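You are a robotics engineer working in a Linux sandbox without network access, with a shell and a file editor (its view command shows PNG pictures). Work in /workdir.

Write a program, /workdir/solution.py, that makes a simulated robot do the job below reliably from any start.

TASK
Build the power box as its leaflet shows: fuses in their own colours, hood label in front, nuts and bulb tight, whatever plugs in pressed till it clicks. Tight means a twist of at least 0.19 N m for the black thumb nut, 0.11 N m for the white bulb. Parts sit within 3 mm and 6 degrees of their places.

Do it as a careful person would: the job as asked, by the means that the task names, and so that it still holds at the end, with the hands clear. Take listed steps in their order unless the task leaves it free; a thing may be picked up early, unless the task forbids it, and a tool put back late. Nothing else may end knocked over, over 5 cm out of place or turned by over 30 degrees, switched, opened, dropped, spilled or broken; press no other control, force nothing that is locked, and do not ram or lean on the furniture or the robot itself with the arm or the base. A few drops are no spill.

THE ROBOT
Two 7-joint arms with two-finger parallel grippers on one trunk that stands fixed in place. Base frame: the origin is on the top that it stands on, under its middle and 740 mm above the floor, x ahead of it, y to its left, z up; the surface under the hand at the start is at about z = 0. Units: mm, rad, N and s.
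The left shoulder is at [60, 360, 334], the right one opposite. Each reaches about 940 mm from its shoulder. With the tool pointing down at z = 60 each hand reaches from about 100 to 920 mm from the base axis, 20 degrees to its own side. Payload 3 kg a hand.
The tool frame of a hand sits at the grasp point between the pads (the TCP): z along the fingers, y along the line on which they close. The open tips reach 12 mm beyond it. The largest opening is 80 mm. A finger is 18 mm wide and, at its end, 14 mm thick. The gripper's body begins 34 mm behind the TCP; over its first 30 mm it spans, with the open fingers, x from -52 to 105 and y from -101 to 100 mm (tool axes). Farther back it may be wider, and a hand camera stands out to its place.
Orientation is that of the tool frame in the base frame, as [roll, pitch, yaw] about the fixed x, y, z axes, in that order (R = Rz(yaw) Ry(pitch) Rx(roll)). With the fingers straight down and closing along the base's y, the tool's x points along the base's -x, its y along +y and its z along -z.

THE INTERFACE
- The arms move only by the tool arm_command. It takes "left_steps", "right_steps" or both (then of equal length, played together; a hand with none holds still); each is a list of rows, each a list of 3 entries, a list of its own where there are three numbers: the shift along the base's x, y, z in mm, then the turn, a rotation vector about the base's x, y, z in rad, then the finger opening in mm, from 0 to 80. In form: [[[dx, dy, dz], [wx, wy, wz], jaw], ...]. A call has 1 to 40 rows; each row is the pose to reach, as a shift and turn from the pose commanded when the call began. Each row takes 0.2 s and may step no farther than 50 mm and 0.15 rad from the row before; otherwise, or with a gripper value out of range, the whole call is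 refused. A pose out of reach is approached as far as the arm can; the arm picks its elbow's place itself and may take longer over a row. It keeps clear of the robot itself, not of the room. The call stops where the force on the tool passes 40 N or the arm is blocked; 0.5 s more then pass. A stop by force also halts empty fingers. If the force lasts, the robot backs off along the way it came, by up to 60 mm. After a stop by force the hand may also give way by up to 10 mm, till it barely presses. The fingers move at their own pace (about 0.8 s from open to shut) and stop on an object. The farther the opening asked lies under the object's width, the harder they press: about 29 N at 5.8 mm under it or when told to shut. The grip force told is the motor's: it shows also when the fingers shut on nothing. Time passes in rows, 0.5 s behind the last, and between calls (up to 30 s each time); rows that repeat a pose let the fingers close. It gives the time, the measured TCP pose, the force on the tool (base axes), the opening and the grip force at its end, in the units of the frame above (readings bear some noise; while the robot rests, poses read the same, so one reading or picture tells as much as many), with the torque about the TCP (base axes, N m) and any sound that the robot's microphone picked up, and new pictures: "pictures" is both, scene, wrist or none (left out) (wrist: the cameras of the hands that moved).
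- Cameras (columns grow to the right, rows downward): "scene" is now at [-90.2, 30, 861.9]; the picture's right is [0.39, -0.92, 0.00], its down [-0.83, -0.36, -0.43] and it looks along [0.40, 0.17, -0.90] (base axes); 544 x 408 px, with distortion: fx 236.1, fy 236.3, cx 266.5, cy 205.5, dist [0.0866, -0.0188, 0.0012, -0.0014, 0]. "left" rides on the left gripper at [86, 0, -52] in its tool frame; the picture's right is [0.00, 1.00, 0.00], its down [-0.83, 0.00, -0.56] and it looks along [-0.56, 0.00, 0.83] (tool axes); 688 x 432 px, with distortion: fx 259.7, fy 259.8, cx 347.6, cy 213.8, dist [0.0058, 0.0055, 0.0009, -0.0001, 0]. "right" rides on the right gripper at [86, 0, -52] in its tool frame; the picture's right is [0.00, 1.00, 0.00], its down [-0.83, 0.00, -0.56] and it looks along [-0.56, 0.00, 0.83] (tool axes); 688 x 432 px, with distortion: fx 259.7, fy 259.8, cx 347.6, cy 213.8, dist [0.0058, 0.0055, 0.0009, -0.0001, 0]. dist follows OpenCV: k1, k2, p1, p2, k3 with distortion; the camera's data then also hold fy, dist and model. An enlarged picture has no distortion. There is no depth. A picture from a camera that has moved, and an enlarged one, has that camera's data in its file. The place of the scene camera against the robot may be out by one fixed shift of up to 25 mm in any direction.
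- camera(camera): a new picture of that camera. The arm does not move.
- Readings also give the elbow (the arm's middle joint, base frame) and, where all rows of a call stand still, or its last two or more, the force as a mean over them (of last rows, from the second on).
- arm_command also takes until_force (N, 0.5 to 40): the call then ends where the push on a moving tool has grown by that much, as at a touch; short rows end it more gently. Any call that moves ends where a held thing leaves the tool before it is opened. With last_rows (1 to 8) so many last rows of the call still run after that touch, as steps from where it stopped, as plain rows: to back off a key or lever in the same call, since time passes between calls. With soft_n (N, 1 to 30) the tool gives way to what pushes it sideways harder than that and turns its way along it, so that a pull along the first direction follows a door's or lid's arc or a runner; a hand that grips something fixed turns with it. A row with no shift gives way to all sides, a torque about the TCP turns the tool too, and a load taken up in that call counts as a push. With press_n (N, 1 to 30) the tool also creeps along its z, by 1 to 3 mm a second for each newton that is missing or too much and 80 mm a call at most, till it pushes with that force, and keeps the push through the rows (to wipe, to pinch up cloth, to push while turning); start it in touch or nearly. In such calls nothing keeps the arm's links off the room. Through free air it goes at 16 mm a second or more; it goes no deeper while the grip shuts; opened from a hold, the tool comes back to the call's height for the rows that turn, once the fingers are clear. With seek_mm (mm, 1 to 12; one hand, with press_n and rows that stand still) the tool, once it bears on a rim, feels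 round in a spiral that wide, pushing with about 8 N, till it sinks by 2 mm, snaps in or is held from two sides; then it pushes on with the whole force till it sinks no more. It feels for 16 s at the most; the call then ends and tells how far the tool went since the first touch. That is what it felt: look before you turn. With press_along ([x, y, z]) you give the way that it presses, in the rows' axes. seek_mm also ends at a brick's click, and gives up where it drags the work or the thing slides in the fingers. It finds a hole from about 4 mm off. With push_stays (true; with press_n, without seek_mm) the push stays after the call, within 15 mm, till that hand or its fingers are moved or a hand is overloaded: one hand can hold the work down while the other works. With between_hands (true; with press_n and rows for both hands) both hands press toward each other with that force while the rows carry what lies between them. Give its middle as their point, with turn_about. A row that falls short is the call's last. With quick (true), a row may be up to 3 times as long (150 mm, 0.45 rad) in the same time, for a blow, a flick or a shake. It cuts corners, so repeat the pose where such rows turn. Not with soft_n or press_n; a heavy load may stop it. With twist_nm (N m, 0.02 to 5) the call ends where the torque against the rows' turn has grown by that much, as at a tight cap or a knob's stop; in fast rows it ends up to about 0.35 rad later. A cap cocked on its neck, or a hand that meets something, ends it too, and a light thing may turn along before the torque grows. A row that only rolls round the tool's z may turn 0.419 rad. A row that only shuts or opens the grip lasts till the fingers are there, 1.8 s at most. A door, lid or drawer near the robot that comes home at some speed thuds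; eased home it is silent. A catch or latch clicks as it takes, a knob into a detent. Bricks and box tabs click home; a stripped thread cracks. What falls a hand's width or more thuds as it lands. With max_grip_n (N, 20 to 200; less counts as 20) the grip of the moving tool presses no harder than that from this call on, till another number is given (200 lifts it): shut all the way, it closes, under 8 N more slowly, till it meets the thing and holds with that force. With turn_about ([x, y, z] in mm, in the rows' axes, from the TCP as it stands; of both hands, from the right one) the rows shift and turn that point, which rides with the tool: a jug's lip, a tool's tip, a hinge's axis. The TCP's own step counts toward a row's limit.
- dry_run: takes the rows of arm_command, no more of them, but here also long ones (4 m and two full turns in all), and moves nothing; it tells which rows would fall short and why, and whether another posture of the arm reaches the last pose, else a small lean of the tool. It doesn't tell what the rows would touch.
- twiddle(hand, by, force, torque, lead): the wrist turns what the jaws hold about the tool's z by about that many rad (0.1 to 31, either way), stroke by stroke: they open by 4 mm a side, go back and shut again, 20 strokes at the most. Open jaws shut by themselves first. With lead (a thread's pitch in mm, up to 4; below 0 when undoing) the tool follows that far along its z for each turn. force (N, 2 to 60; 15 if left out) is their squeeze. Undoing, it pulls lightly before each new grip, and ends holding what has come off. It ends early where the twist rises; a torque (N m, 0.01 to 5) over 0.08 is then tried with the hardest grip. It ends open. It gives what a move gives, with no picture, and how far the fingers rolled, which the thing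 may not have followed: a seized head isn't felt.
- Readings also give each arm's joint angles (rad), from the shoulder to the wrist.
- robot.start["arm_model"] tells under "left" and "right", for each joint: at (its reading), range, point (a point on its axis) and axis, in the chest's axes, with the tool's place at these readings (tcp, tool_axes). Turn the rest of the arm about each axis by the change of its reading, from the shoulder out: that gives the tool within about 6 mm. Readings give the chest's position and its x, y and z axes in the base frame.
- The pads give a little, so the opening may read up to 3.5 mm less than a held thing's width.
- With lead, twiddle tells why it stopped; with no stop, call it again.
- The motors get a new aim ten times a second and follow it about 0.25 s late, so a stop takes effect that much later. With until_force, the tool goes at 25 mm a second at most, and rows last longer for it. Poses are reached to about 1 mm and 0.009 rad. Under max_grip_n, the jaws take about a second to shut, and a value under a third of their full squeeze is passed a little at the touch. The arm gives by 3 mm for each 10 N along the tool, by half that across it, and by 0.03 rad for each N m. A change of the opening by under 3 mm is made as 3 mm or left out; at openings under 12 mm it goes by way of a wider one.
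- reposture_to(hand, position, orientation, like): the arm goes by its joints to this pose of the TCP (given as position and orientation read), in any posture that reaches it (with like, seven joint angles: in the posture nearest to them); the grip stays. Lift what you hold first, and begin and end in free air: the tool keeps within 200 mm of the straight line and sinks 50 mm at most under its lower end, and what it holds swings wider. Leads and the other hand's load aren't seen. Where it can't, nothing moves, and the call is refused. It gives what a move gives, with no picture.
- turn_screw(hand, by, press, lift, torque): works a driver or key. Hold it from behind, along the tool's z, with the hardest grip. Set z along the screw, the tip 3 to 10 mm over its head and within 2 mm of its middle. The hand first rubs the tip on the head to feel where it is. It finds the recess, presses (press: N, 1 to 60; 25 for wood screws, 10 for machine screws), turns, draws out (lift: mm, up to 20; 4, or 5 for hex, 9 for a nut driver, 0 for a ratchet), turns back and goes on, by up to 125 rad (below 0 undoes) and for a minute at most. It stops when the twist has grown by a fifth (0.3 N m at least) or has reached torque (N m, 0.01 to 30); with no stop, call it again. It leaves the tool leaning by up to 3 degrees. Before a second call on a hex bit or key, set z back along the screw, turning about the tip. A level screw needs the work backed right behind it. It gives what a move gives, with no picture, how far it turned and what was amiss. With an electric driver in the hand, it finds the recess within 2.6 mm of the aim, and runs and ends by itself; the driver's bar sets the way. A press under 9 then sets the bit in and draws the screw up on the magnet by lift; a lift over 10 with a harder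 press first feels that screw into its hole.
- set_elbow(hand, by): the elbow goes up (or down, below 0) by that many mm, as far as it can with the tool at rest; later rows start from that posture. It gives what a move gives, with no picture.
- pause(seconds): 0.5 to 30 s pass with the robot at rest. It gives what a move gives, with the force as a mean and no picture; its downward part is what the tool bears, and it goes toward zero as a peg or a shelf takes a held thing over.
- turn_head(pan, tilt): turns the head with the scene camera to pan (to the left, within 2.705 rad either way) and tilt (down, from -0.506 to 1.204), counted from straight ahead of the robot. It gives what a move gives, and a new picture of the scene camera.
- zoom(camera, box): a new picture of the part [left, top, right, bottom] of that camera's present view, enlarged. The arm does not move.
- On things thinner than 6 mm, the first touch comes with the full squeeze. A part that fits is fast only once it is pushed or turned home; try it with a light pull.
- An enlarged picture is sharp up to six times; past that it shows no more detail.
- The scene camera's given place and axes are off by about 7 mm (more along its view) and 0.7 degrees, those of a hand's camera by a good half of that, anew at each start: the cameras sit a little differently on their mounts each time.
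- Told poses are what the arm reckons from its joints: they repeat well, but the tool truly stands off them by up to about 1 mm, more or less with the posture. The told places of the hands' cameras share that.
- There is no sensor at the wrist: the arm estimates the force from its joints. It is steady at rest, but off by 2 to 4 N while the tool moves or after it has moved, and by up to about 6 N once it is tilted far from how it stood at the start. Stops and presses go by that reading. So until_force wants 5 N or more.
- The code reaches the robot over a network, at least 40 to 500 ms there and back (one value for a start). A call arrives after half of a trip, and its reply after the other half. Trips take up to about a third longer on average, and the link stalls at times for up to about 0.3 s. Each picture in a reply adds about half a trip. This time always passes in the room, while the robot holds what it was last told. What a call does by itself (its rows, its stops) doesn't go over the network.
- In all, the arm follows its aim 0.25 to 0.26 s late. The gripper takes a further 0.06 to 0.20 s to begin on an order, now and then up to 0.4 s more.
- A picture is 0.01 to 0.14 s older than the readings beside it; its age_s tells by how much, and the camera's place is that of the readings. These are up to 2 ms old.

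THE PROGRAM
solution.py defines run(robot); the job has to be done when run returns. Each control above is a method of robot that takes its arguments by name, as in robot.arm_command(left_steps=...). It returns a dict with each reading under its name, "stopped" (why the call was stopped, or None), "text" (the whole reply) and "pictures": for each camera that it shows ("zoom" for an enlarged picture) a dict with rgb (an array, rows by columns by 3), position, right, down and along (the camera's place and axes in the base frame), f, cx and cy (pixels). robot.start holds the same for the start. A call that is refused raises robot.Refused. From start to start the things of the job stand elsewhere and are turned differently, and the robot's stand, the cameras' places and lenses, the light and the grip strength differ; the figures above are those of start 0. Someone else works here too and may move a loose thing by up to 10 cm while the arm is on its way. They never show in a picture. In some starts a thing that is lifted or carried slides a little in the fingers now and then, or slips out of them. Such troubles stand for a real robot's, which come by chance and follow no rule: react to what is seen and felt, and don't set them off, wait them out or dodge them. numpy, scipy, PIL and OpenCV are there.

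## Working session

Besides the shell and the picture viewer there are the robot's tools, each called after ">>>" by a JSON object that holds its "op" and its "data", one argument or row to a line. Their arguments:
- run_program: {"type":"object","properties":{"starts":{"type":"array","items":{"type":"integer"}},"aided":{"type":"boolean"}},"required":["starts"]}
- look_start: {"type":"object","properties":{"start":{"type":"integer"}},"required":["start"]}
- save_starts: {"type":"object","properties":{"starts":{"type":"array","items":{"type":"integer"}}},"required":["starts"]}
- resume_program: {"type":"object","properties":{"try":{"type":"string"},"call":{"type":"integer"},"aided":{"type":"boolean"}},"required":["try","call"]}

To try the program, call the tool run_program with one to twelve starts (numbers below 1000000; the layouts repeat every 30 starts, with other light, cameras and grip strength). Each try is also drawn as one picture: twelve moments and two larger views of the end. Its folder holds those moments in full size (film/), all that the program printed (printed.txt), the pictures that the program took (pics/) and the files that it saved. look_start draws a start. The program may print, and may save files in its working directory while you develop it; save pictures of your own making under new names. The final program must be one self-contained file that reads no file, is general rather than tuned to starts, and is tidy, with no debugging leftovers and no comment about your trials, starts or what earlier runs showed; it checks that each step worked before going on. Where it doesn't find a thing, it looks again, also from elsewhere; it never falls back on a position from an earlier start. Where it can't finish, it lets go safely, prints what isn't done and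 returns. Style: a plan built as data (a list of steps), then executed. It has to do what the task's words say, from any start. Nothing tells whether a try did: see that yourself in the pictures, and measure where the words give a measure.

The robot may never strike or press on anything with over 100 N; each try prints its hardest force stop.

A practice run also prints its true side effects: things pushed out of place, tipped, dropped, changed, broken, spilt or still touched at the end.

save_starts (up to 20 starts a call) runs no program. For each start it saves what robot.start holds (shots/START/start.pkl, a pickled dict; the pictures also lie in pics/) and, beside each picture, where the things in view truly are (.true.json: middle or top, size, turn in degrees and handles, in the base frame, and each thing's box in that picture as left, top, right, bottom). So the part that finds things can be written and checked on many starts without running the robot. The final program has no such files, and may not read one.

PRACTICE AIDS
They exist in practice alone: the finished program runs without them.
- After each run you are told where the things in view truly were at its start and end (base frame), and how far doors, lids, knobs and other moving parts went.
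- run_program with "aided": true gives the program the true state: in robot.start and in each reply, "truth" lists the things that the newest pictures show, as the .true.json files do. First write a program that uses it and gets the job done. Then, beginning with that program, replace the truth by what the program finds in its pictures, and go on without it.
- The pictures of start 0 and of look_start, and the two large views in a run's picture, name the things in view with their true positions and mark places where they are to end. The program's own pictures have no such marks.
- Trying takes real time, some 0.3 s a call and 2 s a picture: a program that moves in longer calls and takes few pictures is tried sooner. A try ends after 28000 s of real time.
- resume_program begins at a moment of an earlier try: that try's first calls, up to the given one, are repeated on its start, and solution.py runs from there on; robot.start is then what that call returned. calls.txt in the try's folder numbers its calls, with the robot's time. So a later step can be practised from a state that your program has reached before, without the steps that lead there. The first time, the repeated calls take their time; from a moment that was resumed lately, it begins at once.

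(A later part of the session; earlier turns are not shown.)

```bash
cd /workdir && cat src/60_room.py src/70_arm.py src/80_bench.py
```

```text
# ---------------------------------------------------------------------------
# Keeping clear
# ---------------------------------------------------------------------------

def finger_skin(opening):
    return np.vstack([f(FINGER_SKIN) for f in finger_frames(opening)])


class Relief:
    """Things as maps of their heights."""

    CORNER, SIZE = np.array([-400, -1000]), (2000, 1400)

    def __init__(self, items):
        self.maps, self.outlines = {}, []
        for kind, frame in items:
            for solid in (s for s in kind.solids if not s.mark):
                rings = frame(solid.rings)
                for layer in zip(rings[:-1], rings[1:]):
                    points = np.vstack(layer)
                    hull = cv2.convexHull(np.round((points[:, :2] - self.CORNER) * 16).astype(np.int32))
                    self.outlines.append((10 * points[:, 2].max(), hull))
        self.outlines.sort(key=lambda outline: outline[0])

    def heights(self, points, margin):
        """The greatest height within `margin` of each point's place."""
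        if margin not in self.maps:
            self.maps[margin] = grid = np.zeros(self.SIZE, np.uint16)
            for top, hull in self.outlines:
                cv2.fillConvexPoly(grid, hull, top, shift=4)
                cv2.polylines(grid, [hull], True, top, max(1, int(2 * margin - 1)), shift=4)
        cells = np.clip(points[..., :2] - self.CORNER + 0.5, 0, np.array(self.SIZE[::-1]) - 1).astype(int)
        return self.maps[margin][cells[..., 1], cells[..., 0]] / 10


@dataclass
class Room:
    """Obstacles: the things' relief, and the robot's tall bodies as rods (end, end, radius)."""
    relief: Relief
    rods: list

    def over(self, points, beside, above):
        return (points[..., 2] - self.relief.heights(points, beside) > above).all(-1)

    def berth(self, points, radii=0):
        """For each set of balls, how far it stays from the rods."""
        gap = np.full(len(points), np.inf)
        for a, b, radius in self.rods:
            offsets, span = points - a, np.subtract(b, a)
            along = offsets @ span
            share = np.clip(along / (span @ span), 0, 1)
            squares = np.einsum("nij,nij->ni", offsets, offsets) + share * (share * (span @ span) - 2 * along)
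            gap = np.minimum(gap, (np.sqrt(np.abs(squares)) - radii).min(1) - radius)
        return gap

    def hand_berth(self, places, axes):
        return self.berth(placed(HAND_BALLS[:, :3], places, axes), HAND_BALLS[:, 3])

    def arm_berth(self, chain, q):
        """How far the links stay from the rods; minus infinity where they come near a thing."""
        balls = chain.balls(q)
        return np.where(self.over(balls, 62, 62), self.berth(balls[:, 3:], LINK_RADII[3:]), -np.inf)

    def fits_hand(self, places, axes, opening, margin, drop=1.5):
        """Whether the fingers keep `margin` aside and `drop` above everything, and the palm somewhat more."""
        free = self.over(placed(finger_skin(opening), places, axes), margin, drop)
        free[free] = self.over(placed(PALM_SKIN, places[free], axes[free]), margin + 2, max(drop, margin + 2))
        return free

    def crowding(self, places, axes, opening):
        """A cost for each pose of the hand: nothing with ample room, infinite where it would touch."""
        cost, tight = np.full(len(places), np.inf), tightness(self.hand_berth(places, axes))
        left = np.flatnonzero(np.isfinite(tight))
        for margin, price in ((1.5, 3.0), (4, 1.0), (9, 0.3), (16, 0.0)):
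            left = left[self.fits_hand(places[left], axes[left], opening, margin)]
            cost[left] = price
        return cost + tight


def tightness(berth):
    """The cost of coming this near the robot's own body; near the limit the robot has the last word."""
    return np.interp(berth, (-14, 0, 10, 30), (10, 4, 1, 0), left=np.inf)


def postures(chain, room, places, axes, rise=0.0):
    """The least awkward clear posture for each tool pose, from which the tool can also rise, and its cost."""
    best, cost = np.zeros((len(places), 7)), np.full(len(places), np.inf)
    for swings in ((0,), (1, -1), (1.9, -1.9)):
        todo = np.flatnonzero((cost > 0.8) & (np.linalg.norm(places - chain.shoulder, axis=1) < 960))
        if len(todo) == 0:
            break
        index = np.tile(todo, len(swings))
        q = np.vstack([chain.seeds(places[todo], axes[todo], swing) for swing in swings])
        q, good = chain.solve(places[index], axes[index], q, 45)
        berth = room.arm_berth(chain, q)
        good &= chain.margin(q) > 0.08
        if rise and good.any():
            raised = places[index[good]] + rise * Z, axes[index[good]]
            above, reached = chain.solve(*raised, q[good], 12, relax=False)
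            berth[good] = np.minimum.reduce([berth[good], room.arm_berth(chain, above), room.hand_berth(*raised) + 6])
            good[good] = reached & (chain.margin(above) > 0.05)
        for i, posture, strain in zip(index[good], q[good], (chain.strain(q)[0] + tightness(berth))[good]):
            if strain < cost[i]:
                best[i], cost[i] = posture, strain
    return best, cost


def swings_clear(chain, room, start, end, opening, load):
    """Whether the arm, with the points of its load, can go straight by its joints between two postures."""
    q = start + np.linspace(0, 1, 5 + int(np.abs(end - start).max() / 0.035))[:, None] * (end - start)
    places, axes, _, _ = chain.forward(q)
    cargo = placed(load, places, axes)
    berth = np.minimum.reduce([room.arm_berth(chain, q), room.hand_berth(places, axes), room.berth(cargo) + 10])
    gone = np.abs(q - start).max(1), np.abs(q - end).max(1)
    if (berth < np.minimum.reduce([np.full(len(q), 20), berth[0] - 2 + 30 * gone[0], berth[-1] - 2 + 30 * gone[1]])).any():
        return False
    return berth.min() > -20 and all(
        room.fits_hand(places[some], axes[some], opening, margin, margin).all() and room.over(cargo[some], margin, margin).all()
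        for some, margin in ((slice(None), 4), (np.minimum(*gone) > 0.12, 16)))


def mild_swings(chain, start, end):
    """Postures that cut a swing into parts in which the tool strays little from a straight line."""
    places = chain.forward(start + np.linspace(0, 1, 15)[:, None] * (end - start))[0]
    line = places[0] + np.linspace(0, 1, 15)[:, None] * (places[-1] - places[0])
    if np.linalg.norm(places - line, axis=1).max() < 140 and places[:, 2].min() > line[:, 2].min() - 30:
        return [end]
    return mild_swings(chain, start, (start + end) / 2) + mild_swings(chain, (start + end) / 2, end)


def find_route(chain, room, start, end, opening, load):
    """How far to rise straight up, and the postures to swing through to a place straight above the end's."""
    ends = np.array([start, end])
    places, axes, _, _ = chain.forward(ends)
    lifted, lowest_berth = [], None
    for level in np.r_[0, np.arange(places[:, 2].min() + 30, 480, 35)]:
        rises = np.maximum(0, level - places[:, 2])
        q, reached = chain.solve(places + rises[:, None] * Z, axes, ends, 15, relax=False)
        berth = np.minimum(room.arm_berth(chain, q), room.hand_berth(places + rises[:, None] * Z, axes))
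        if level and not (reached & (berth > np.minimum(lowest_berth - 2, 12))).all():
            break
        lowest_berth = lowest_berth if level else berth
        lifted.append((rises[0], *q))
        if swings_clear(chain, room, *q, opening, load):
            return rises[0], mild_swings(chain, *q)
    draws = np.random.default_rng(0).normal(size=(150, 7)) * np.linspace(0.1, 0.8, 150)[:, None]
    for k, draw in enumerate(draws):
        rise, a, b = lifted[-1 - k % min(3, len(lifted))]
        via = np.clip((a + b) / 2 + draw, chain.low + 0.1, chain.high - 0.1)
        if swings_clear(chain, room, a, via, opening, load) and swings_clear(chain, room, via, b, opening, load):
            return rise, mild_swings(chain, a, via) + mild_swings(chain, via, b)
    return None


# ---------------------------------------------------------------------------
# Choosing grasps
# ---------------------------------------------------------------------------

JAW_ROOM = 6
HOVER = 50


def possible_holds(kind, slanted):
    """Yields (tool frame within the part's, opening, price) for the holds from above, and those at a slant if asked."""
    for rank, grip in enumerate(kind.grips):
        stations = [(0, 0, grip.height, 0, 0.0)] + [
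            (pitch, roll, height, depth, 3 + abs(pitch) / 60 + abs(roll) / 40 + 0.3 * k + depth / 5)
            for pitch in np.arange(-172.5, 181, 7.5) for roll in grip.rolls
            for k, height in enumerate(grip.slanted) for depth in grip.depths if slanted]
        for (pitch, roll, height, depth, price), flip in itertools.product(stations, (0, 180)[:1 + kind.symmetry % 2]):
            R = about(Z, grip.across + 90 + flip) @ about(Y, 180 + pitch) @ about(Z, roll)
            hold = Frame(height * Z - depth * R[:, 2], R)
            if PALM.gaps(hold.inv(kind.skin)).min() > 3 and kind.shape.gaps(hold(finger_skin(grip.width + 3))).min() > 1:
                yield hold, grip.width + JAW_ROOM, price + 1.2 * rank


class Holds:
    """Holds on a kind of part, each with all those that differ from it only by the part's symmetry.

    Within such a family, one hold may end a transfer that another one began."""

    def __init__(self, kind, holds):
        frames, jaws, prices = zip(*holds)
        self.kind, self.price = kind, np.array(prices)
        self.places, self.axes = stacked([spin @ hold for hold in frames for spin in kind.spins])
        self.family = np.arange(len(self.places)) // kind.symmetry
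        self.jaw = np.array(jaws)[self.family]


@dataclass
class Way:
    """A pose of one arm's tool, with the posture for it and the opening of the jaws."""
    cost: float
    arm: "Arm"
    tool: Frame
    q: np.ndarray
    jaw: float

    @property
    def effort(self):
        """Its cost with that of getting there."""
        return self.cost + 0.05 * np.abs(self.q - self.arm.q).max() + 0.3 * self.arm.parked


def easiest(ways):
    return min(ways, key=lambda way: way.effort, default=None)


def ways_to(arm, room, places, axes, jaws, costs, rise):
    """A way for each of the tool poses that the arm can take and rise from, by the pose's index."""
    index = np.flatnonzero(np.isfinite(costs))
    ways = {}
    for i, q, strain in zip(index, *postures(arm.chain, room, places[index], axes[index], rise)):
        if np.isfinite(strain):
            tool = Frame(places[i], axes[i])
            ways[i] = Way(costs[i] + strain + arm.reluctance(tool), arm, tool, q, np.broadcast_to(jaws, len(costs))[i])
    return ways


class Stop:
    """A part at one pose, and the holds that each arm can take on it there."""

    def __init__(self, holds, frame, rooms, rise=HOVER):
        kind, frame = holds.kind, holds.kind.plain(frame)
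        self.holds, self.rooms, self.rise = holds, rooms, rise
        self.places, self.axes = frame(holds.places), frame.R @ holds.axes
        usable = (np.abs(self.axes[:, 2, 1]) < (0.17 if kind.symmetry == ROUND else 0.6)) & (self.axes[:, 2, 2] < -0.2)
        self.costs, self.solved = {}, {arm: {} for arm in rooms}
        for arm, room in rooms.items():
            self.costs[arm] = cost = np.full(len(usable), np.inf)
            near = usable & (np.linalg.norm(self.places - arm.chain.shoulder, axis=1) < 960)
            for jaw in np.unique(holds.jaw[near]):
                some = near & (holds.jaw == jaw)
                cost[some] = room.crowding(self.places[some], self.axes[some], jaw)
            eyes = self.places[near] + self.axes[near] @ arm.camera.p + 25 * Z
            cost[near] += ~room.over(np.linspace(frame(kind.middle), eyes, 12, axis=1)[:, 2:], 1.5, 0)
            cost += 1 + self.axes[:, 2, 2]

    def family_costs(self, arm):
        return self.costs[arm].reshape(len(self.holds.price), -1).min(1)

    def ways(self, arm, families):
        """For each of these families the ways in which the arm can take one of its holds."""
        solved, new = self.solved[arm], [f for f in families if f not in self.solved[arm]]
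        costs = np.where(np.isin(self.holds.family, new), self.costs[arm], np.inf)
        solved.update({f: [] for f in new})
        for i, way in ways_to(arm, self.rooms[arm], self.places, self.axes, self.holds.jaw, costs, self.rise).items():
            solved[self.holds.family[i]].append(way)
        return [solved[f] for f in families]

    def all_ways(self):
        return [way for arm in self.rooms for ways in self.ways(arm, range(len(self.holds.price))) for way in ways]


def stops(kind, frame, rooms, rise=HOVER):
    """The stops at a pose by level, made when first needed: 0 with the holds from above, 1 with all holds."""
    return cache(lambda level: Stop(kind.holds[level], frame, rooms, rise))


@dataclass
class Transfer:
    cost: float = np.inf
    take: Way = None
    leave: Way = None


def best_transfer(starts, ends, bound=np.inf):
    """The cheapest transfer between the stops at two poses, if it costs less than the bound."""
    best = Transfer()
    for level in (0, 1):
        if level and min(best.cost, bound) < 4:
            break
        start, end = starts(level), ends(level)
        for arm in start.rooms:
            floor = start.holds.price + start.family_costs(arm) + end.family_costs(arm)
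            order = np.argsort(floor)[:np.isfinite(floor).sum()]
            for families in np.split(order, range(24, len(order), 24)):
                if len(families) == 0 or floor[families[0]] > min(best.cost, bound) - 0.5:
                    break
                for f, takes, leaves in zip(families, start.ways(arm, families), end.ways(arm, families)):
                    for take, leave in itertools.product(takes, leaves):
                        cost = start.holds.price[f] + take.effort + leave.cost + 0.1 * np.abs(take.q - leave.q).max()
                        if cost < min(best.cost, bound):
                            best = Transfer(cost, take, leave)
    return best


# ---------------------------------------------------------------------------
# The arms
# ---------------------------------------------------------------------------

class Setback(Exception):
    """A step didn't go as planned; it may be tried again after a fresh look."""


class Balk(Setback):
    """The robot refused a move."""


def listed(values):
    return [float(v) for v in values]


class Arm:
    """One arm with its gripper and camera. `readings` is shared by both arms and kept up to date."""

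    def __init__(self, robot, readings, side):
        self.robot, self.readings, self.side = robot, readings, side
        self.sign = 1 if side == "left" else -1
        chest = Frame(readings["chest position"], np.array(readings["chest axes"]).T)
        self.chain = Chain(readings["arm_model"][side], chest)
        self.lens = View(readings["pictures"][side])
        self.mount, self.correction = self.tool.inv @ self.lens.told, Frame()
        self.jaw, self.parked, self.load, self.clicked, self.failures = 80.0, False, None, False, []

    @property
    def tool(self):
        angles = self.readings[f"{self.side}_orientation"]
        return Frame(self.readings[f"{self.side}_position"], Rotation.from_euler("xyz", angles).as_matrix())

    frame = tool

    @property
    def q(self):
        return np.array(self.readings[f"{self.side}_joint angles"])

    @property
    def opening(self):
        return self.readings[f"{self.side}_gripper_width"]

    @property
    def camera(self):
        """The camera's frame within the tool's."""
        return self.mount @ self.correction

    def rods(self, q):
        """This arm in a posture, as rods for the other one to keep off."""
        (p,), (R,), (points,), (axes,) = self.chain.forward(q[None])
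        return [(points[0] - 81 * axes[1], points[0] + 81 * axes[1], 73), (points[0], points[2], 75),
                (points[3], points[4], 130), (p - 220 * R[:, 2], p - 60 * R[:, 2], 135)]

    def reluctance(self, tool):
        """A cost for a pose near one at which something has gone wrong."""
        steps = [other.step_to(tool) for other in self.failures]
        return sum(6 * np.exp(-4 * step[3:] @ step[3:]) for step in steps if np.linalg.norm(step[:2]) < 25)

    def failure(self, tool, why):
        self.failures.append(tool)
        return Setback(why)

    def order(self, control, **arguments):
        """Works a control; returns why it was stopped, if it was."""
        try:
            reply = getattr(self.robot, control)(**arguments)
        except self.robot.Refused as refusal:
            raise Balk(f"the robot refused a move ({refusal})") from None
        self.readings.update(reply)
        self.clicked |= "snap" in str(reply.get("heard"))
        stopped = reply["stopped"] or ""
        if self.load and (self.opening < 1.5 or "left the tool" in stopped):
            thing, self.load = self.load, None
            thing.lose(thing.kind.resting(*thing.middle[:2], thing.frame.R))
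            raise Setback(f"the {thing.kind.name} slipped out of the fingers")
        return stopped

    def rows(self, steps, **options):
        rows = [[listed(step[:3]), listed(step[3:]), float(self.jaw)] for step in steps]
        return self.order("arm_command", **{f"{self.side}_steps": rows}, **options)

    def glide(self, goal, stride=40, **options):
        """Moves in a straight line, by at most `stride` mm a row."""
        step = self.tool.step_to(goal)
        count = int(np.clip(np.ceil(max(np.linalg.norm(step[:3]) / stride, np.linalg.norm(step[3:]) / 0.12)), 1, 40))
        return self.rows([step * (k + 1) / count for k in range(count)], **options)

    def is_at(self, goal, mm):
        return self.tool.is_near(goal, mm, 3)

    def move(self, goal):
        """Glides through free air, and makes sure that it gets there."""
        for _ in range(2):
            if self.glide(goal):
                break
            if self.is_at(goal, 4):
                return
        raise self.failure(goal, "the arm didn't get where it was sent")

    def settle(self, goal):
        """Makes up for the little by which the arm misses a pose."""
        for _ in range(2):
            if not self.is_at(goal, 0.45):
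                self.glide(goal)

    def feel(self, goal, stride=5, force=6):
        """Glides until it touches something; a touch counts when it is felt twice at the same place."""
        for _ in range(5):
            start = self.tool.p
            if not self.glide(goal, stride, until_force=force):
                return False
            if np.linalg.norm(self.tool.p - start) < 1.5:
                break
        return True

    def press(self, force, aside=(0, 0), rows=5, **options):
        """Pushes straight down with a force, and shifts sideways by so many mm as it does."""
        steps = [np.r_[aside, np.zeros(4)] * (k + 1) / rows for k in range(rows)]
        return self.rows(steps, press_n=force, press_along=[0, 0, -1], **options)

    def set_jaw(self, opening):
        self.jaw = np.clip(opening, 0, 80)
        self.rows([np.zeros(6)])

    def reposture(self, q):
        """Goes by the joints to a posture; tells whether the robot found a way."""
        goal = self.chain.pose(q)
        try:
            stopped = self.order("reposture_to", hand=self.side, position=listed(goal.p), like=listed(q),
                                 orientation=listed(Rotation.from_matrix(goal.R).as_euler("xyz")))
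        except Balk:
            return False
        self.parked = False
        if stopped or not self.is_at(goal, 12):
            raise Setback("the arm didn't get where it was sent")
        return True

    def swing(self, q):
        """Goes to a posture, in stages where the robot finds no way there at once."""
        for _ in range(5):
            if self.reposture(q):
                return
            if self.tool.is_near(self.chain.pose(q), 50, 15) and np.abs(q - self.q).max() < 0.5:
                return self.move(self.chain.pose(q))
            if not any(self.reposture(self.q + share * (q - self.q)) for share in (0.5, 0.3, 0.7, 0.15)):
                break
        raise Balk("the robot finds no way there")

    def zoom(self, low, high):
        """An enlarged picture that holds at least the pixels between the two corners."""
        size = self.lens.size
        half = size / 2 * np.clip(((high - low) / size).max(), 1 / 6, 1)
        middle = np.clip((low + high) / 2, half, size - half)
        box = [int(round(v)) for v in (*(middle - half), *(middle + half))]
        return self.robot.zoom(camera=self.side, box=box)["pictures"]["zoom"]

    def view(self, picture):
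        view = View(picture, self.correction)
        view.screens = [(FINGER, self.tool @ frame) for frame in finger_frames(self.opening)]
        return view

    def look(self, points, border=12):
        """A view of these points, with so many mm around them."""
        self.lens.frame = self.tool @ self.camera
        pixels = np.clip(self.lens.project(points), 0, self.lens.size)
        pad = border * self.lens.focal[0] / max(self.lens.depth(points).mean(), 60)
        return self.view(self.zoom(pixels.min(0) - pad, pixels.max(0) + pad))

    def panorama(self, tiles):
        """The camera's whole view, put together from tiles x tiles enlarged pictures."""
        size, picture = self.lens.size * tiles, None
        for corner in itertools.product(range(tiles), repeat=2):
            low = self.lens.size * corner / tiles
            tile = self.zoom(low - 3, low + self.lens.size / tiles + 3)
            focal = self.lens.focal[0] * tiles
            picture = picture or dict(tile, rgb=np.zeros((*size[::-1], 3), np.uint8), f=focal, fy=focal,
                                      cx=(size[0] - 1) / 2, cy=(size[1] - 1) / 2)
            scale = focal / tile["f"]
            warp = np.c_[scale * np.eye(2), (size - 1) / 2 - scale * np.array([tile["cx"], tile["cy"]])]
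            cv2.warpAffine(tile["rgb"], warp, tuple(size), picture["rgb"], borderMode=cv2.BORDER_TRANSPARENT)
        return self.view(picture)

    def calibrate(self):
        """Finds where the camera truly sits on the gripper from pictures of the fingers."""
        pairs = []
        for opening in (80, 16):
            self.set_jaw(opening)
            lines = finger_lines(self.opening)
            for points in np.split(self.tool(lines.points), 2 if opening > 40 else 1):
                view = self.look(points, 10)
                view.frame, view.screens = self.tool.inv @ view.told, []
                pairs.append((lines, view))
        fit = fit_edges(pairs, Frame(), doubt(4.5, 0.35))
        if fit.support > 0.6:
            self.correction = self.mount.inv @ fit.frame.inv @ self.mount
        return fit.support > 0.6

    def facing(self, eye, target, bearing):
        """The tool pose that aims the camera from `eye` at `target`, with the fingers toward the bearing."""
        along = unit(np.subtract(target, eye))
        right = unit(np.cross(about(Z, bearing)[:, 0], along))
        return Frame(eye, np.c_[right, np.cross(along, right), along]) @ self.camera.inv


# ---------------------------------------------------------------------------
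# The bench: what stands where, and getting about in it
# ---------------------------------------------------------------------------

PARKED = np.array([-2.2, 0.05, 0, 1.85, 0, 1.25, 0])


@dataclass(eq=False)
class Thing:
    """A thing on its own, in a hand or built into another thing; `local` is its frame within that carrier's.

    `ghosts` are poses at which it was expected in vain."""
    kind: Kind
    local: Frame
    carrier: object = None
    lost: bool = False
    ghosts: list = field(default_factory=list)

    @property
    def frame(self):
        return self.carrier.frame @ self.local if self.carrier else self.local

    @property
    def middle(self):
        return self.frame(self.kind.middle)

    @property
    def corners(self):
        return self.frame(self.kind.shape.corners)

    @property
    def height_doubt(self):
        return RESTING if usualness(self.kind, self.frame) >= 0 else 1.5

    def put(self, frame, carrier=None):
        self.local, self.carrier, self.lost = (carrier.frame.inv @ frame if carrier else frame), carrier, False

    def lose(self, last):
        self.local, self.carrier, self.lost = last, None, True

    def is_near(self, other, mm):
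        return other is not self and np.linalg.norm(other.middle - self.middle) < self.kind.radius + other.kind.radius + mm


def surroundings(outline):
    """The wall behind the table and the benches beside it."""
    (_, right), (far, left) = np.sort(outline, 0)[1:3]
    return Kind("surroundings", [block(far + 195, 0, 400, 2000, 0, 1500, None),
                                 *(block(400, y, 1100, 800, 0, 280, None) for y in (right - 500, left + 500))], None)


class Bench:
    """Both arms and all things, and the ways between them."""

    def __init__(self, robot):
        readings = dict(robot.start)
        self.arms = [Arm(robot, readings, side) for side in ("left", "right")]
        self.things, self.fixtures, self.reliefs = [], [MOUNTS], {}

    def other(self, arm):
        return self.arms[arm is self.arms[0]]

    def first(self, kind):
        return next(thing for thing in self.things if thing.kind is kind)

    def relief(self, without=None):
        """The relief of all that isn't in a hand; it is made anew only when something has moved."""
        items = [(t.kind, t.frame) for t in self.things if t is not without and t.carrier not in self.arms]
        key = len(self.fixtures), *(frame.p.tobytes() for _, frame in items)
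        if key not in self.reliefs:
            self.reliefs = {**dict(list(self.reliefs.items())[-1:]), key: Relief([(kind, Frame()) for kind in self.fixtures] + items)}
        return self.reliefs[key]

    def room(self, arm, without=None, standing=False):
        """The obstacles for one arm, with the other one parked or where it is standing."""
        other = self.other(arm)
        return Room(self.relief(without), [*TRUNK, *other.rods(other.q if standing else PARKED)])

    def rooms(self, without):
        return {arm: self.room(arm, without) for arm in self.arms}

    def cargo(self, arm):
        return arm.load.local(arm.load.kind.skin) if arm.load else np.zeros((1, 3))

    def ways(self, arm, tools, prices, jaw, without=None, rise=0):
        """The ways to those of the tool poses that are clear and within reach."""
        room, (places, axes) = self.room(arm, without), stacked(tools)
        costs = np.where(room.over(placed(self.cargo(arm), places, axes), 4, 4), prices, np.inf)
        return list(ways_to(arm, room, places, axes, jaw, costs + room.crowding(places, axes, jaw), rise).values())

    def travel(self, way, rise=0):
        """Brings the tool to `rise` mm above a way's pose: straight up, across by the joints, straight down."""
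        arm, goal = way.arm, way.tool.raised(rise)
        jaw = arm.jaw if arm.load else way.jaw
        (q,), (reached,) = arm.chain.solve(*stacked([goal]), way.q[None], 15, relax=False)
        route = reached and find_route(arm.chain, self.room(arm, standing=True), arm.q, q, max(arm.opening, jaw), self.cargo(arm))
        if not route:
            raise arm.failure(goal, "there is no clear way")
        lift, swings = route
        if lift:
            arm.move(arm.tool.raised(lift))
        try:
            for posture in swings:
                arm.swing(posture)
        except Setback as setback:
            arm.failures.append(goal)
            if isinstance(setback, Balk):
                self.back_off(arm)
            raise
        if abs(jaw - arm.jaw) > 1:
            arm.set_jaw(jaw)
        arm.move(goal)

    def go(self, way, rise=0):
        """Travels, with the other arm out of the way."""
        idle = self.other(way.arm)
        if not idle.parked:
            self.travel(Way(0, idle, idle.chain.pose(PARKED), PARKED, idle.jaw))
            idle.parked = True
        self.travel(way, rise)

    def back_off(self, arm):
        """Moves the tool a little to where it is farther from the robot's own body."""
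        room, tool = self.room(arm, standing=True), arm.tool
        places = tool.p + 30 * unit([step for step in itertools.product((-1, 0, 1), (-1, 0, 1), (0, 1)) if any(step)])
        axes = np.tile(tool.R, (len(places), 1, 1))
        q, good = arm.chain.solve(places, axes, np.tile(arm.q, (len(places), 1)), 15, relax=False)
        good &= room.fits_hand(places, axes, arm.opening, 9, 9) & room.over(placed(self.cargo(arm), places, axes), 9, 9)
        berth = np.minimum(room.hand_berth(places, axes), room.arm_berth(arm.chain, q)) + 20 * np.minimum(arm.chain.margin(q), 0.3)
        if good.any():
            arm.glide(Frame(places[good][berth[good].argmax()], tool.R))
```

```bash
cd /workdir && cat dev/harness.py dev/core.py dev/tsearch.py dev/tplan.py; ls dev dev/lay runs | head -150; df -h /workdir | tail -1; free -m
```

```text
"""development harness: logs calls, saves / restores state"""
from tr import *
import warnings; warnings.filterwarnings('ignore',message='Gimbal')
import resource, core, time, gzip, copyreg, io, builtins, traceback
KN={k.name:k for k in vars(core).values() if isinstance(k,Kind)}
D=np.array([1,1,1,57.3,57.3,57.3])
class Spy:
    def __init__(s,robot,n0=0):
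        s._r=robot; s.n=n0; s.start=robot.start; s.Refused=robot.Refused; s.log=open('log.txt','w',buffering=1); G['spy']=s
    def __getattr__(s,name):
        f=getattr(s._r,name)
        def call(**k):
            s.n+=1
            a={x:(y if 'steps' not in x else '%dx(%.1f %.1f %.1f r%.1f j%.0f)'%(len(y),*y[-1][0],57.3*np.linalg.norm(y[-1][1]),y[-1][2])) for x,y in k.items() if x not in('like','orientation','position','press_along')}
            try: r=f(**k)
            except s.Refused as e: s.n-=1; log(s.n,name[:6],k.get('hand'),np.round(k.get('position',0)),'REFUSED',str(e)[:60]); raise
            side=k.get('hand') or ('left' if 'left_steps' in k else 'right')
            if name!='zoom' and side+'_position' in r:
                known=('time_s','left_','right_','chest','head ','left joints','right joints','stops so far')
                rest=['touch' if 'changed by as much' in l else l for l in r['text'].split('\n') if l and not l.startswith(known)]
                log(s.n,name[:6],side[0],' '.join(str(y) if 'steps' in x else f'{x}={y:.3g}' for x,y in a.items() if x!='hand'),'-> t',r['time_s'],*r[side+'_position'],'F',*r[side+'_contact_force'],'w',r[side+'_gripper_width'],r[side+'_grip_force'],*rest,
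                    *(['Tz',r[side+'_wrist_torque'][2],'q',*r[side+'_joint angles']] if name in('twiddle','reposture_to') else []))
            return r
        return call
G={}
def log(*a):
    if 'spy' in G: print(*a,file=G['spy'].log)
    elif G.get('echo'): print(*a)
class Pk(pickle.Pickler):
    def persistent_id(s,o):
        if isinstance(o,Kind) and o.name in KN: return o.name
        if isinstance(o,Spy): return 'spy'
        if isinstance(o,Relief): return 'rgb'
        if isinstance(o,np.ndarray) and o.ndim==3 and o.dtype==np.uint8: return 'rgb'
class Un(pickle.Unpickler):
    def persistent_load(s,p): return G.get('spy') if p=='spy' else None if p=='rgb' else KN[p]
def save(b,name):
    with gzip.open(f'state_{name}.pkl','wb',1) as f: Pk(f).dump((G['spy'].n,b))
    log('== state',name,'call',G['spy'].n)
def restore(robot,path):
    spy=Spy(robot) if robot else None; n,b=Un(gzip.open(path)).load()
    if spy: spy.n=n
    b.reliefs={}
    return b
def snap(view,items,label):
    if 'spy' in G: os.makedirs('s',exist_ok=True); cv2.imwrite('s%04d_%s.jpg'%(G['spy'].n,label.replace(' ','')),draw(view,items),[1,85])
def wrap(cls,name):
    def deco(g):
        f=getattr(cls,name); setattr(cls,name,lambda *a,**k:g(f,*a,**k))
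    return deco
def keep(name,obj):
    if 'spy' in G and G.get('keep'):
        with gzip.open('k%04d_%s.pkl'%(G['spy'].n,name.replace(' ','')),'wb',1) as f: pickle.dump(obj,f)
@wrap(Lookout,'refit')
def _(f,b,t,views,*covs):
    old=t.frame; G['fits']=[]; ok=f(b,t,views,*covs); who=sys._getframe(2).f_code.co_name
    log('   fit',who,t.kind.name,' '.join('%.2f'%x.support for x in G['fits']),'n%d'%G['fits'][0].shown,np.round(np.r_[t.frame(t.kind.middle)-old(t.kind.middle),old.step_to(t.frame)[3:]*57.3],1),'' if ok else 'FAILED')
    if who!='examine': snap(views[-1],[(t.kind.shape,t.frame if ok else G['fits'][-1].frame)],who+'_'+t.kind.name)
    return ok
@wrap(Lookout,'fit')
def _(f,*a):
    r=f(*a); G.setdefault('fits',[]).append(r); return r
_search=core.search
def search_(kind,tints,spots,others,expected=(),rounds=3):
    top=not G.get('in'); G['in']=True
    try: r=_search(kind,tints,spots,others,expected,rounds)
    finally: G['in']=not top
    if top:
        log('   search',kind.name,'%.2f'%r.likeness,'s%.2f'%r.support,'bonus',r.bonus,r.frame, np.round(expected[0][0].step_to(kind.nearest(r.frame,expected[0][0]))*D,1) if expected else '')
        if len(tints)==1: snap(tints[0].view,[(kind.shape,r.frame)],'search_'+kind.name)
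    return r
core.search=search_
@wrap(Lookout,'examine')
def _(f,b,arm,t):
    if 'spy' in G:
        with gzip.open('ex_%04d.pkl'%G['spy'].n,'wb',1) as o: Pk(o).dump((G['spy'].n,b))
        log('   examine',arm.side,b.things.index(t))
    return f(b,arm,t)
for cls,names in ((Handler,'take set_down put_aside touch free'),(Builder,'deliver screw'),(Lookout,'relocate')):
    for name in names.split():
        @wrap(cls,name)
        def _(f,b,*a,name=name):
            log('--',name,*['%s cost %.1f jaw %.0f %s'%(x.arm.side,x.cost,x.jaw,x.tool) if isinstance(x,Way) else '%s %s'%(x.kind.name,x.frame) if isinstance(x,Thing) else '' for x in a],'cpu %.0f'%time.process_time()); return f(b,*a)
@wrap(Builder,'advance')
def _(f,b,step):
    if 'spy' in G: save(b,'%04d'%G['spy'].n)
    try: return f(b,step)
    except Setback as e: log('!! SETBACK',e); raise
def finish(b,stop=len(PLAN)):
    t0=time.time()
    try:
        while len(b.built)<stop and b.carry_out(PLAN[len(b.built)]): log('==== done',PLAN[len(b.built)-1].name)
    except Exception: traceback.print_exc(limit=-4); log(traceback.format_exc())
    b.let_go(); print('built',len(b.built),'calls',G['spy'].n,'cpu %.0f'%time.process_time(),'MB',resource.getrusage(0).ru_maxrss//1024)
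def whole(robot,stop=len(PLAN)):
    b=Builder(Spy(robot)); b.survey(); finish(b,stop)
def resume(robot,path,stop=len(PLAN)): finish(restore(robot,path),stop)
import glob, pickle, sys, os, json
_here=os.path.dirname(os.path.abspath(__file__))
for _f in sorted(glob.glob(_here+'/../src/*.py')):
    exec(compile(open(_f).read(), _f, 'exec'))
np.set_printoptions(precision=2,suppress=True,linewidth=170)
from mont import mont
def draw(view, items, scale=1, gamma=1):
    im=np.ascontiguousarray((255*(view.rgb[...,::-1]/255.)**gamma).astype(np.uint8))
    if scale!=1: im=cv2.resize(im,None,fx=scale,fy=scale,interpolation=cv2.INTER_CUBIC)
    for shape,frame in items:
        i=shape.seen_edges(frame.inv(view.frame.p)); P=frame(shape.points[i])
        P=P[(view.depth(P)>10)]; P=P[~view.screened(P)] if len(P) else P
        for u in (view.project(P)+.5)*scale-.5:
            if 0<=u[0]<im.shape[1]-2 and 0<=u[1]<im.shape[0]-1: im[int(round(u[1])),int(round(u[0]))]=(0,255,0); im[int(round(u[1]))+1-1,int(round(u[0]))+1]=(0,255,0)
    return im
def hef(v): return Frame(v[:3],turn(v[3:]))
Frame.__repr__=lambda self: f"{np.round(self.p, 1)} {np.round(Rotation.from_matrix(self.R).as_euler('ZYX', degrees=True), 1)}"
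from pano import *
import time
ORDER=[HOOD,CHASSIS,LEAFLET,PLATE,RACK]+[CELL]*6+[BULB,STAND,RELAY,BOARD,PLUG,RED_FUSE,BLUE_FUSE,NUT,NUT]
def go(d,extra=False):
    s=int(d.split('start')[1]); V=panos(d); t0=time.time()
    tints=[Tints(v,table_colour(v)) for v in V]; out=table_outline(tints)
    for t in tints: t.explain(MOUNTS.solids+COLUMNS,Frame())
    spots=np.mgrid[-60:800:6,-1000:1000:6].reshape(2,-1).T; spots=spots[within(out,spots)]
    found=[]; T=truth(s); txt=[]
    for k in ORDER+([CELL,NUT,PLUG,RED_FUSE,BLUE_FUSE,BULB,BOARD,RELAY,STAND] if extra else []):
        if k is PLATE:
            for t in tints: t.confine(out)
        fd=search(k,tints,spots[within(out,spots,60 if k is LEAFLET else 15)],[(a.shape,b) for a,b in found],rounds=3 if len(found)<len(ORDER) else 1); f,sc=fd.frame,fd.likeness
        if len(found)>=len(ORDER):
            if sc>.3: txt.append('x%s %.2f@%d,%d'%(k.name[:5],sc,*f.p[:2]))
            continue
        found.append((k,f)); os.makedirs('lay',exist_ok=True); pickle.dump((out,[(k.name,f.p,f.R) for k,f in found]),open(f'lay/{s%30}.pkl','wb'))
        for t in tints: t.explain(k.solids,f)
        c=[t for t in T if kind_of(t['name']) is k]; e=''
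        if c and not(k is CELL and len(c)<6 and min(np.linalg.norm(t['centre']-f(k.middle)) for t in c)>40):
            t=min(c,key=lambda t:np.linalg.norm(t['centre']-f(k.middle))); d_=np.linalg.norm(t['centre']-f(k.middle)); tl=angle_between(f.R[:,2],Z)
            dy=(f.yaw-t['yaw']+180/k.symmetry)%(360/k.symmetry)-180/k.symmetry if k is not RELAY and k.symmetry<24 and tl<30 else 0
            if d_>7 or abs(tl-t['tilt'])>7 or abs(dy)>5: e='!(%.0fmm tilt %.0f/%.0f yaw %.0f)'%(d_,tl,t['tilt'],dy)
        txt.append('%s%d%s'%(k.name[:2],100*sc,e)+('@%d,%d,%d'%(*f.p[:2],f.yaw) if k is LEAFLET else ''))
    print(s,'%.0fs'%(time.time()-t0),' '.join(txt),flush=True)
    return V,found
if __name__=='__main__':
    ims=[]
    for d in sys.argv[1:]:
        V,found=go(glob.glob('/workdir/runs/0[0-2]*_start'+d+'/pano.pkl')[-1][:-9],False); ims+=[draw(v,[(k.shape,f) for k,f in found])[50:1150] for v in V]
    if len(sys.argv)<4: mont('v/a.png',2,.45,ims[:4])
"""offline: direct transfers for all layouts"""
from harness import *
import time
class Fake:
    Refused=Exception
    def __init__(s,lay): s.start=pickle.load(open(f'/workdir/shots/{lay}/start.pkl','rb'))
def bench(lay,cls=None):
    b=(cls or Bench)(Fake(lay)); out,items=pickle.load(open(f'/workdir/dev/lay/{lay}.pkl','rb'))
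    b.things=[Thing(KN[k],Frame(p,R)) for k,p,R in items]; return b,out
if __name__=='__main__':
    for lay in map(int,sys.argv[1:]):
        b,out=bench(lay); ch=b.first(CHASSIS); hood=b.first(HOOD); t0=time.time(); txt=[]
        steps=[(CELL,ch,flat(x,y,14)) for x,y in WELLS]+[(RED_FUSE,ch,flat(78,-42,18)),(BLUE_FUSE,ch,flat(78,42,18)),(RELAY,ch,flat(78,0,18)),(BOARD,ch,flat(119.1,0,14)),(PLATE,ch,flat(-40,0,82)),
          (NUT,ch,flat(-112,0,88)),(NUT,ch,flat(32,0,88)),(HOOD,ch,flat(0,0,14)),(PLUG,hood,flat(92,0,107)),(BULB,hood,flat(-92,0,108))]
        for k,host,seat in steps:
            rise=max(50,host.kind.shape.corners[:,2].max()+15-seat.p[2]); best=None
            for t in [t for t in b.things if t.kind is k and t.carrier is None]:
                tr=plan_transfer(k,t.frame,host.frame@seat,b.rooms(t),rise)
                if best is None or tr.cost<best[0].cost: best=(tr,t)
                if tr.cost<3: break
            tr,t=best; s='%s%.0f%s'%(k.name[:2],min(tr.cost,99),tr.take.arm.side[0].upper() if tr.take else '')
            if k in(NUT,BULB):
                w=Stop(k.holds[0],host.frame@seat,b.rooms(t)).all_ways(); s+='(%d/%d)'%tuple(sum(x.arm is a and x.cost<3 for x in w) for a in b.arms)
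            txt.append(s); t.put(host.frame@seat,host)
        print(lay,'%.0fs'%(time.time()-t0),' '.join(txt),'ch %d,%d'%tuple(ch.frame.p[:2]),flush=True)
dev:
__pycache__
ba.py
build.sh
ch.json
colstat.py
core.py
dbg.py
ed.py
exp_parts.py
fingerC.npy
go.sh
harness.py
he.json
lab.py
lay
log.txt
m_ch.py
m_f.py
m_f2.py
m_he.py
m_parts.py
mont.py
o1.txt
o2.txt
ortho.py
pano.py
pfit.py
pic.py
selfc.pkl
selfc.py
selfc2.py
selfc3.pkl
selfc3.py
t.py
t2.py
tags.py
tplan.py
tr.py
tri.py
tsearch.py
v
xl.py

dev/lay:
0.pkl
1.pkl
10.pkl
11.pkl
12.pkl
13.pkl
14.pkl
15.pkl
18.pkl
2.pkl
21.pkl
23.pkl
29.pkl
3.pkl
4.pkl
5.pkl
6.pkl
7.pkl
8.pkl
9.pkl

runs:
003_start2
004_start2
005_start0
006_start1
006_start2
006_start4
007_start16
008_start21
008_start23
008_start29
008_start7
009_start21
010_start21
010_start34
011_start31
011_start32
011_start44
011_start48
011_start53
011_start59
011_start7
012_start0
013_start0
014_start0
015_start6
016_start6
017_start6
018_start6
019_start6
020_start6
021_start6
022_start6
023_start6
024_start6
025_start6
026_start44
027_start44
028_start44
029_start60
029_start63
029_start65
029_start66
029_start68
029_start69
029_start70
029_start71
029_start72
029_start73
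029_start75
030_start6
031_start6
032_start6
033_start6
034_start76
034_start77
034_start79
034_start80
/dev/vda        252G  3.1G   79G   4% /
               total        used        free      shared  buff/cache   available
Mem:            3984         300        3474          13         432        3684
Swap:              0           0           0
```

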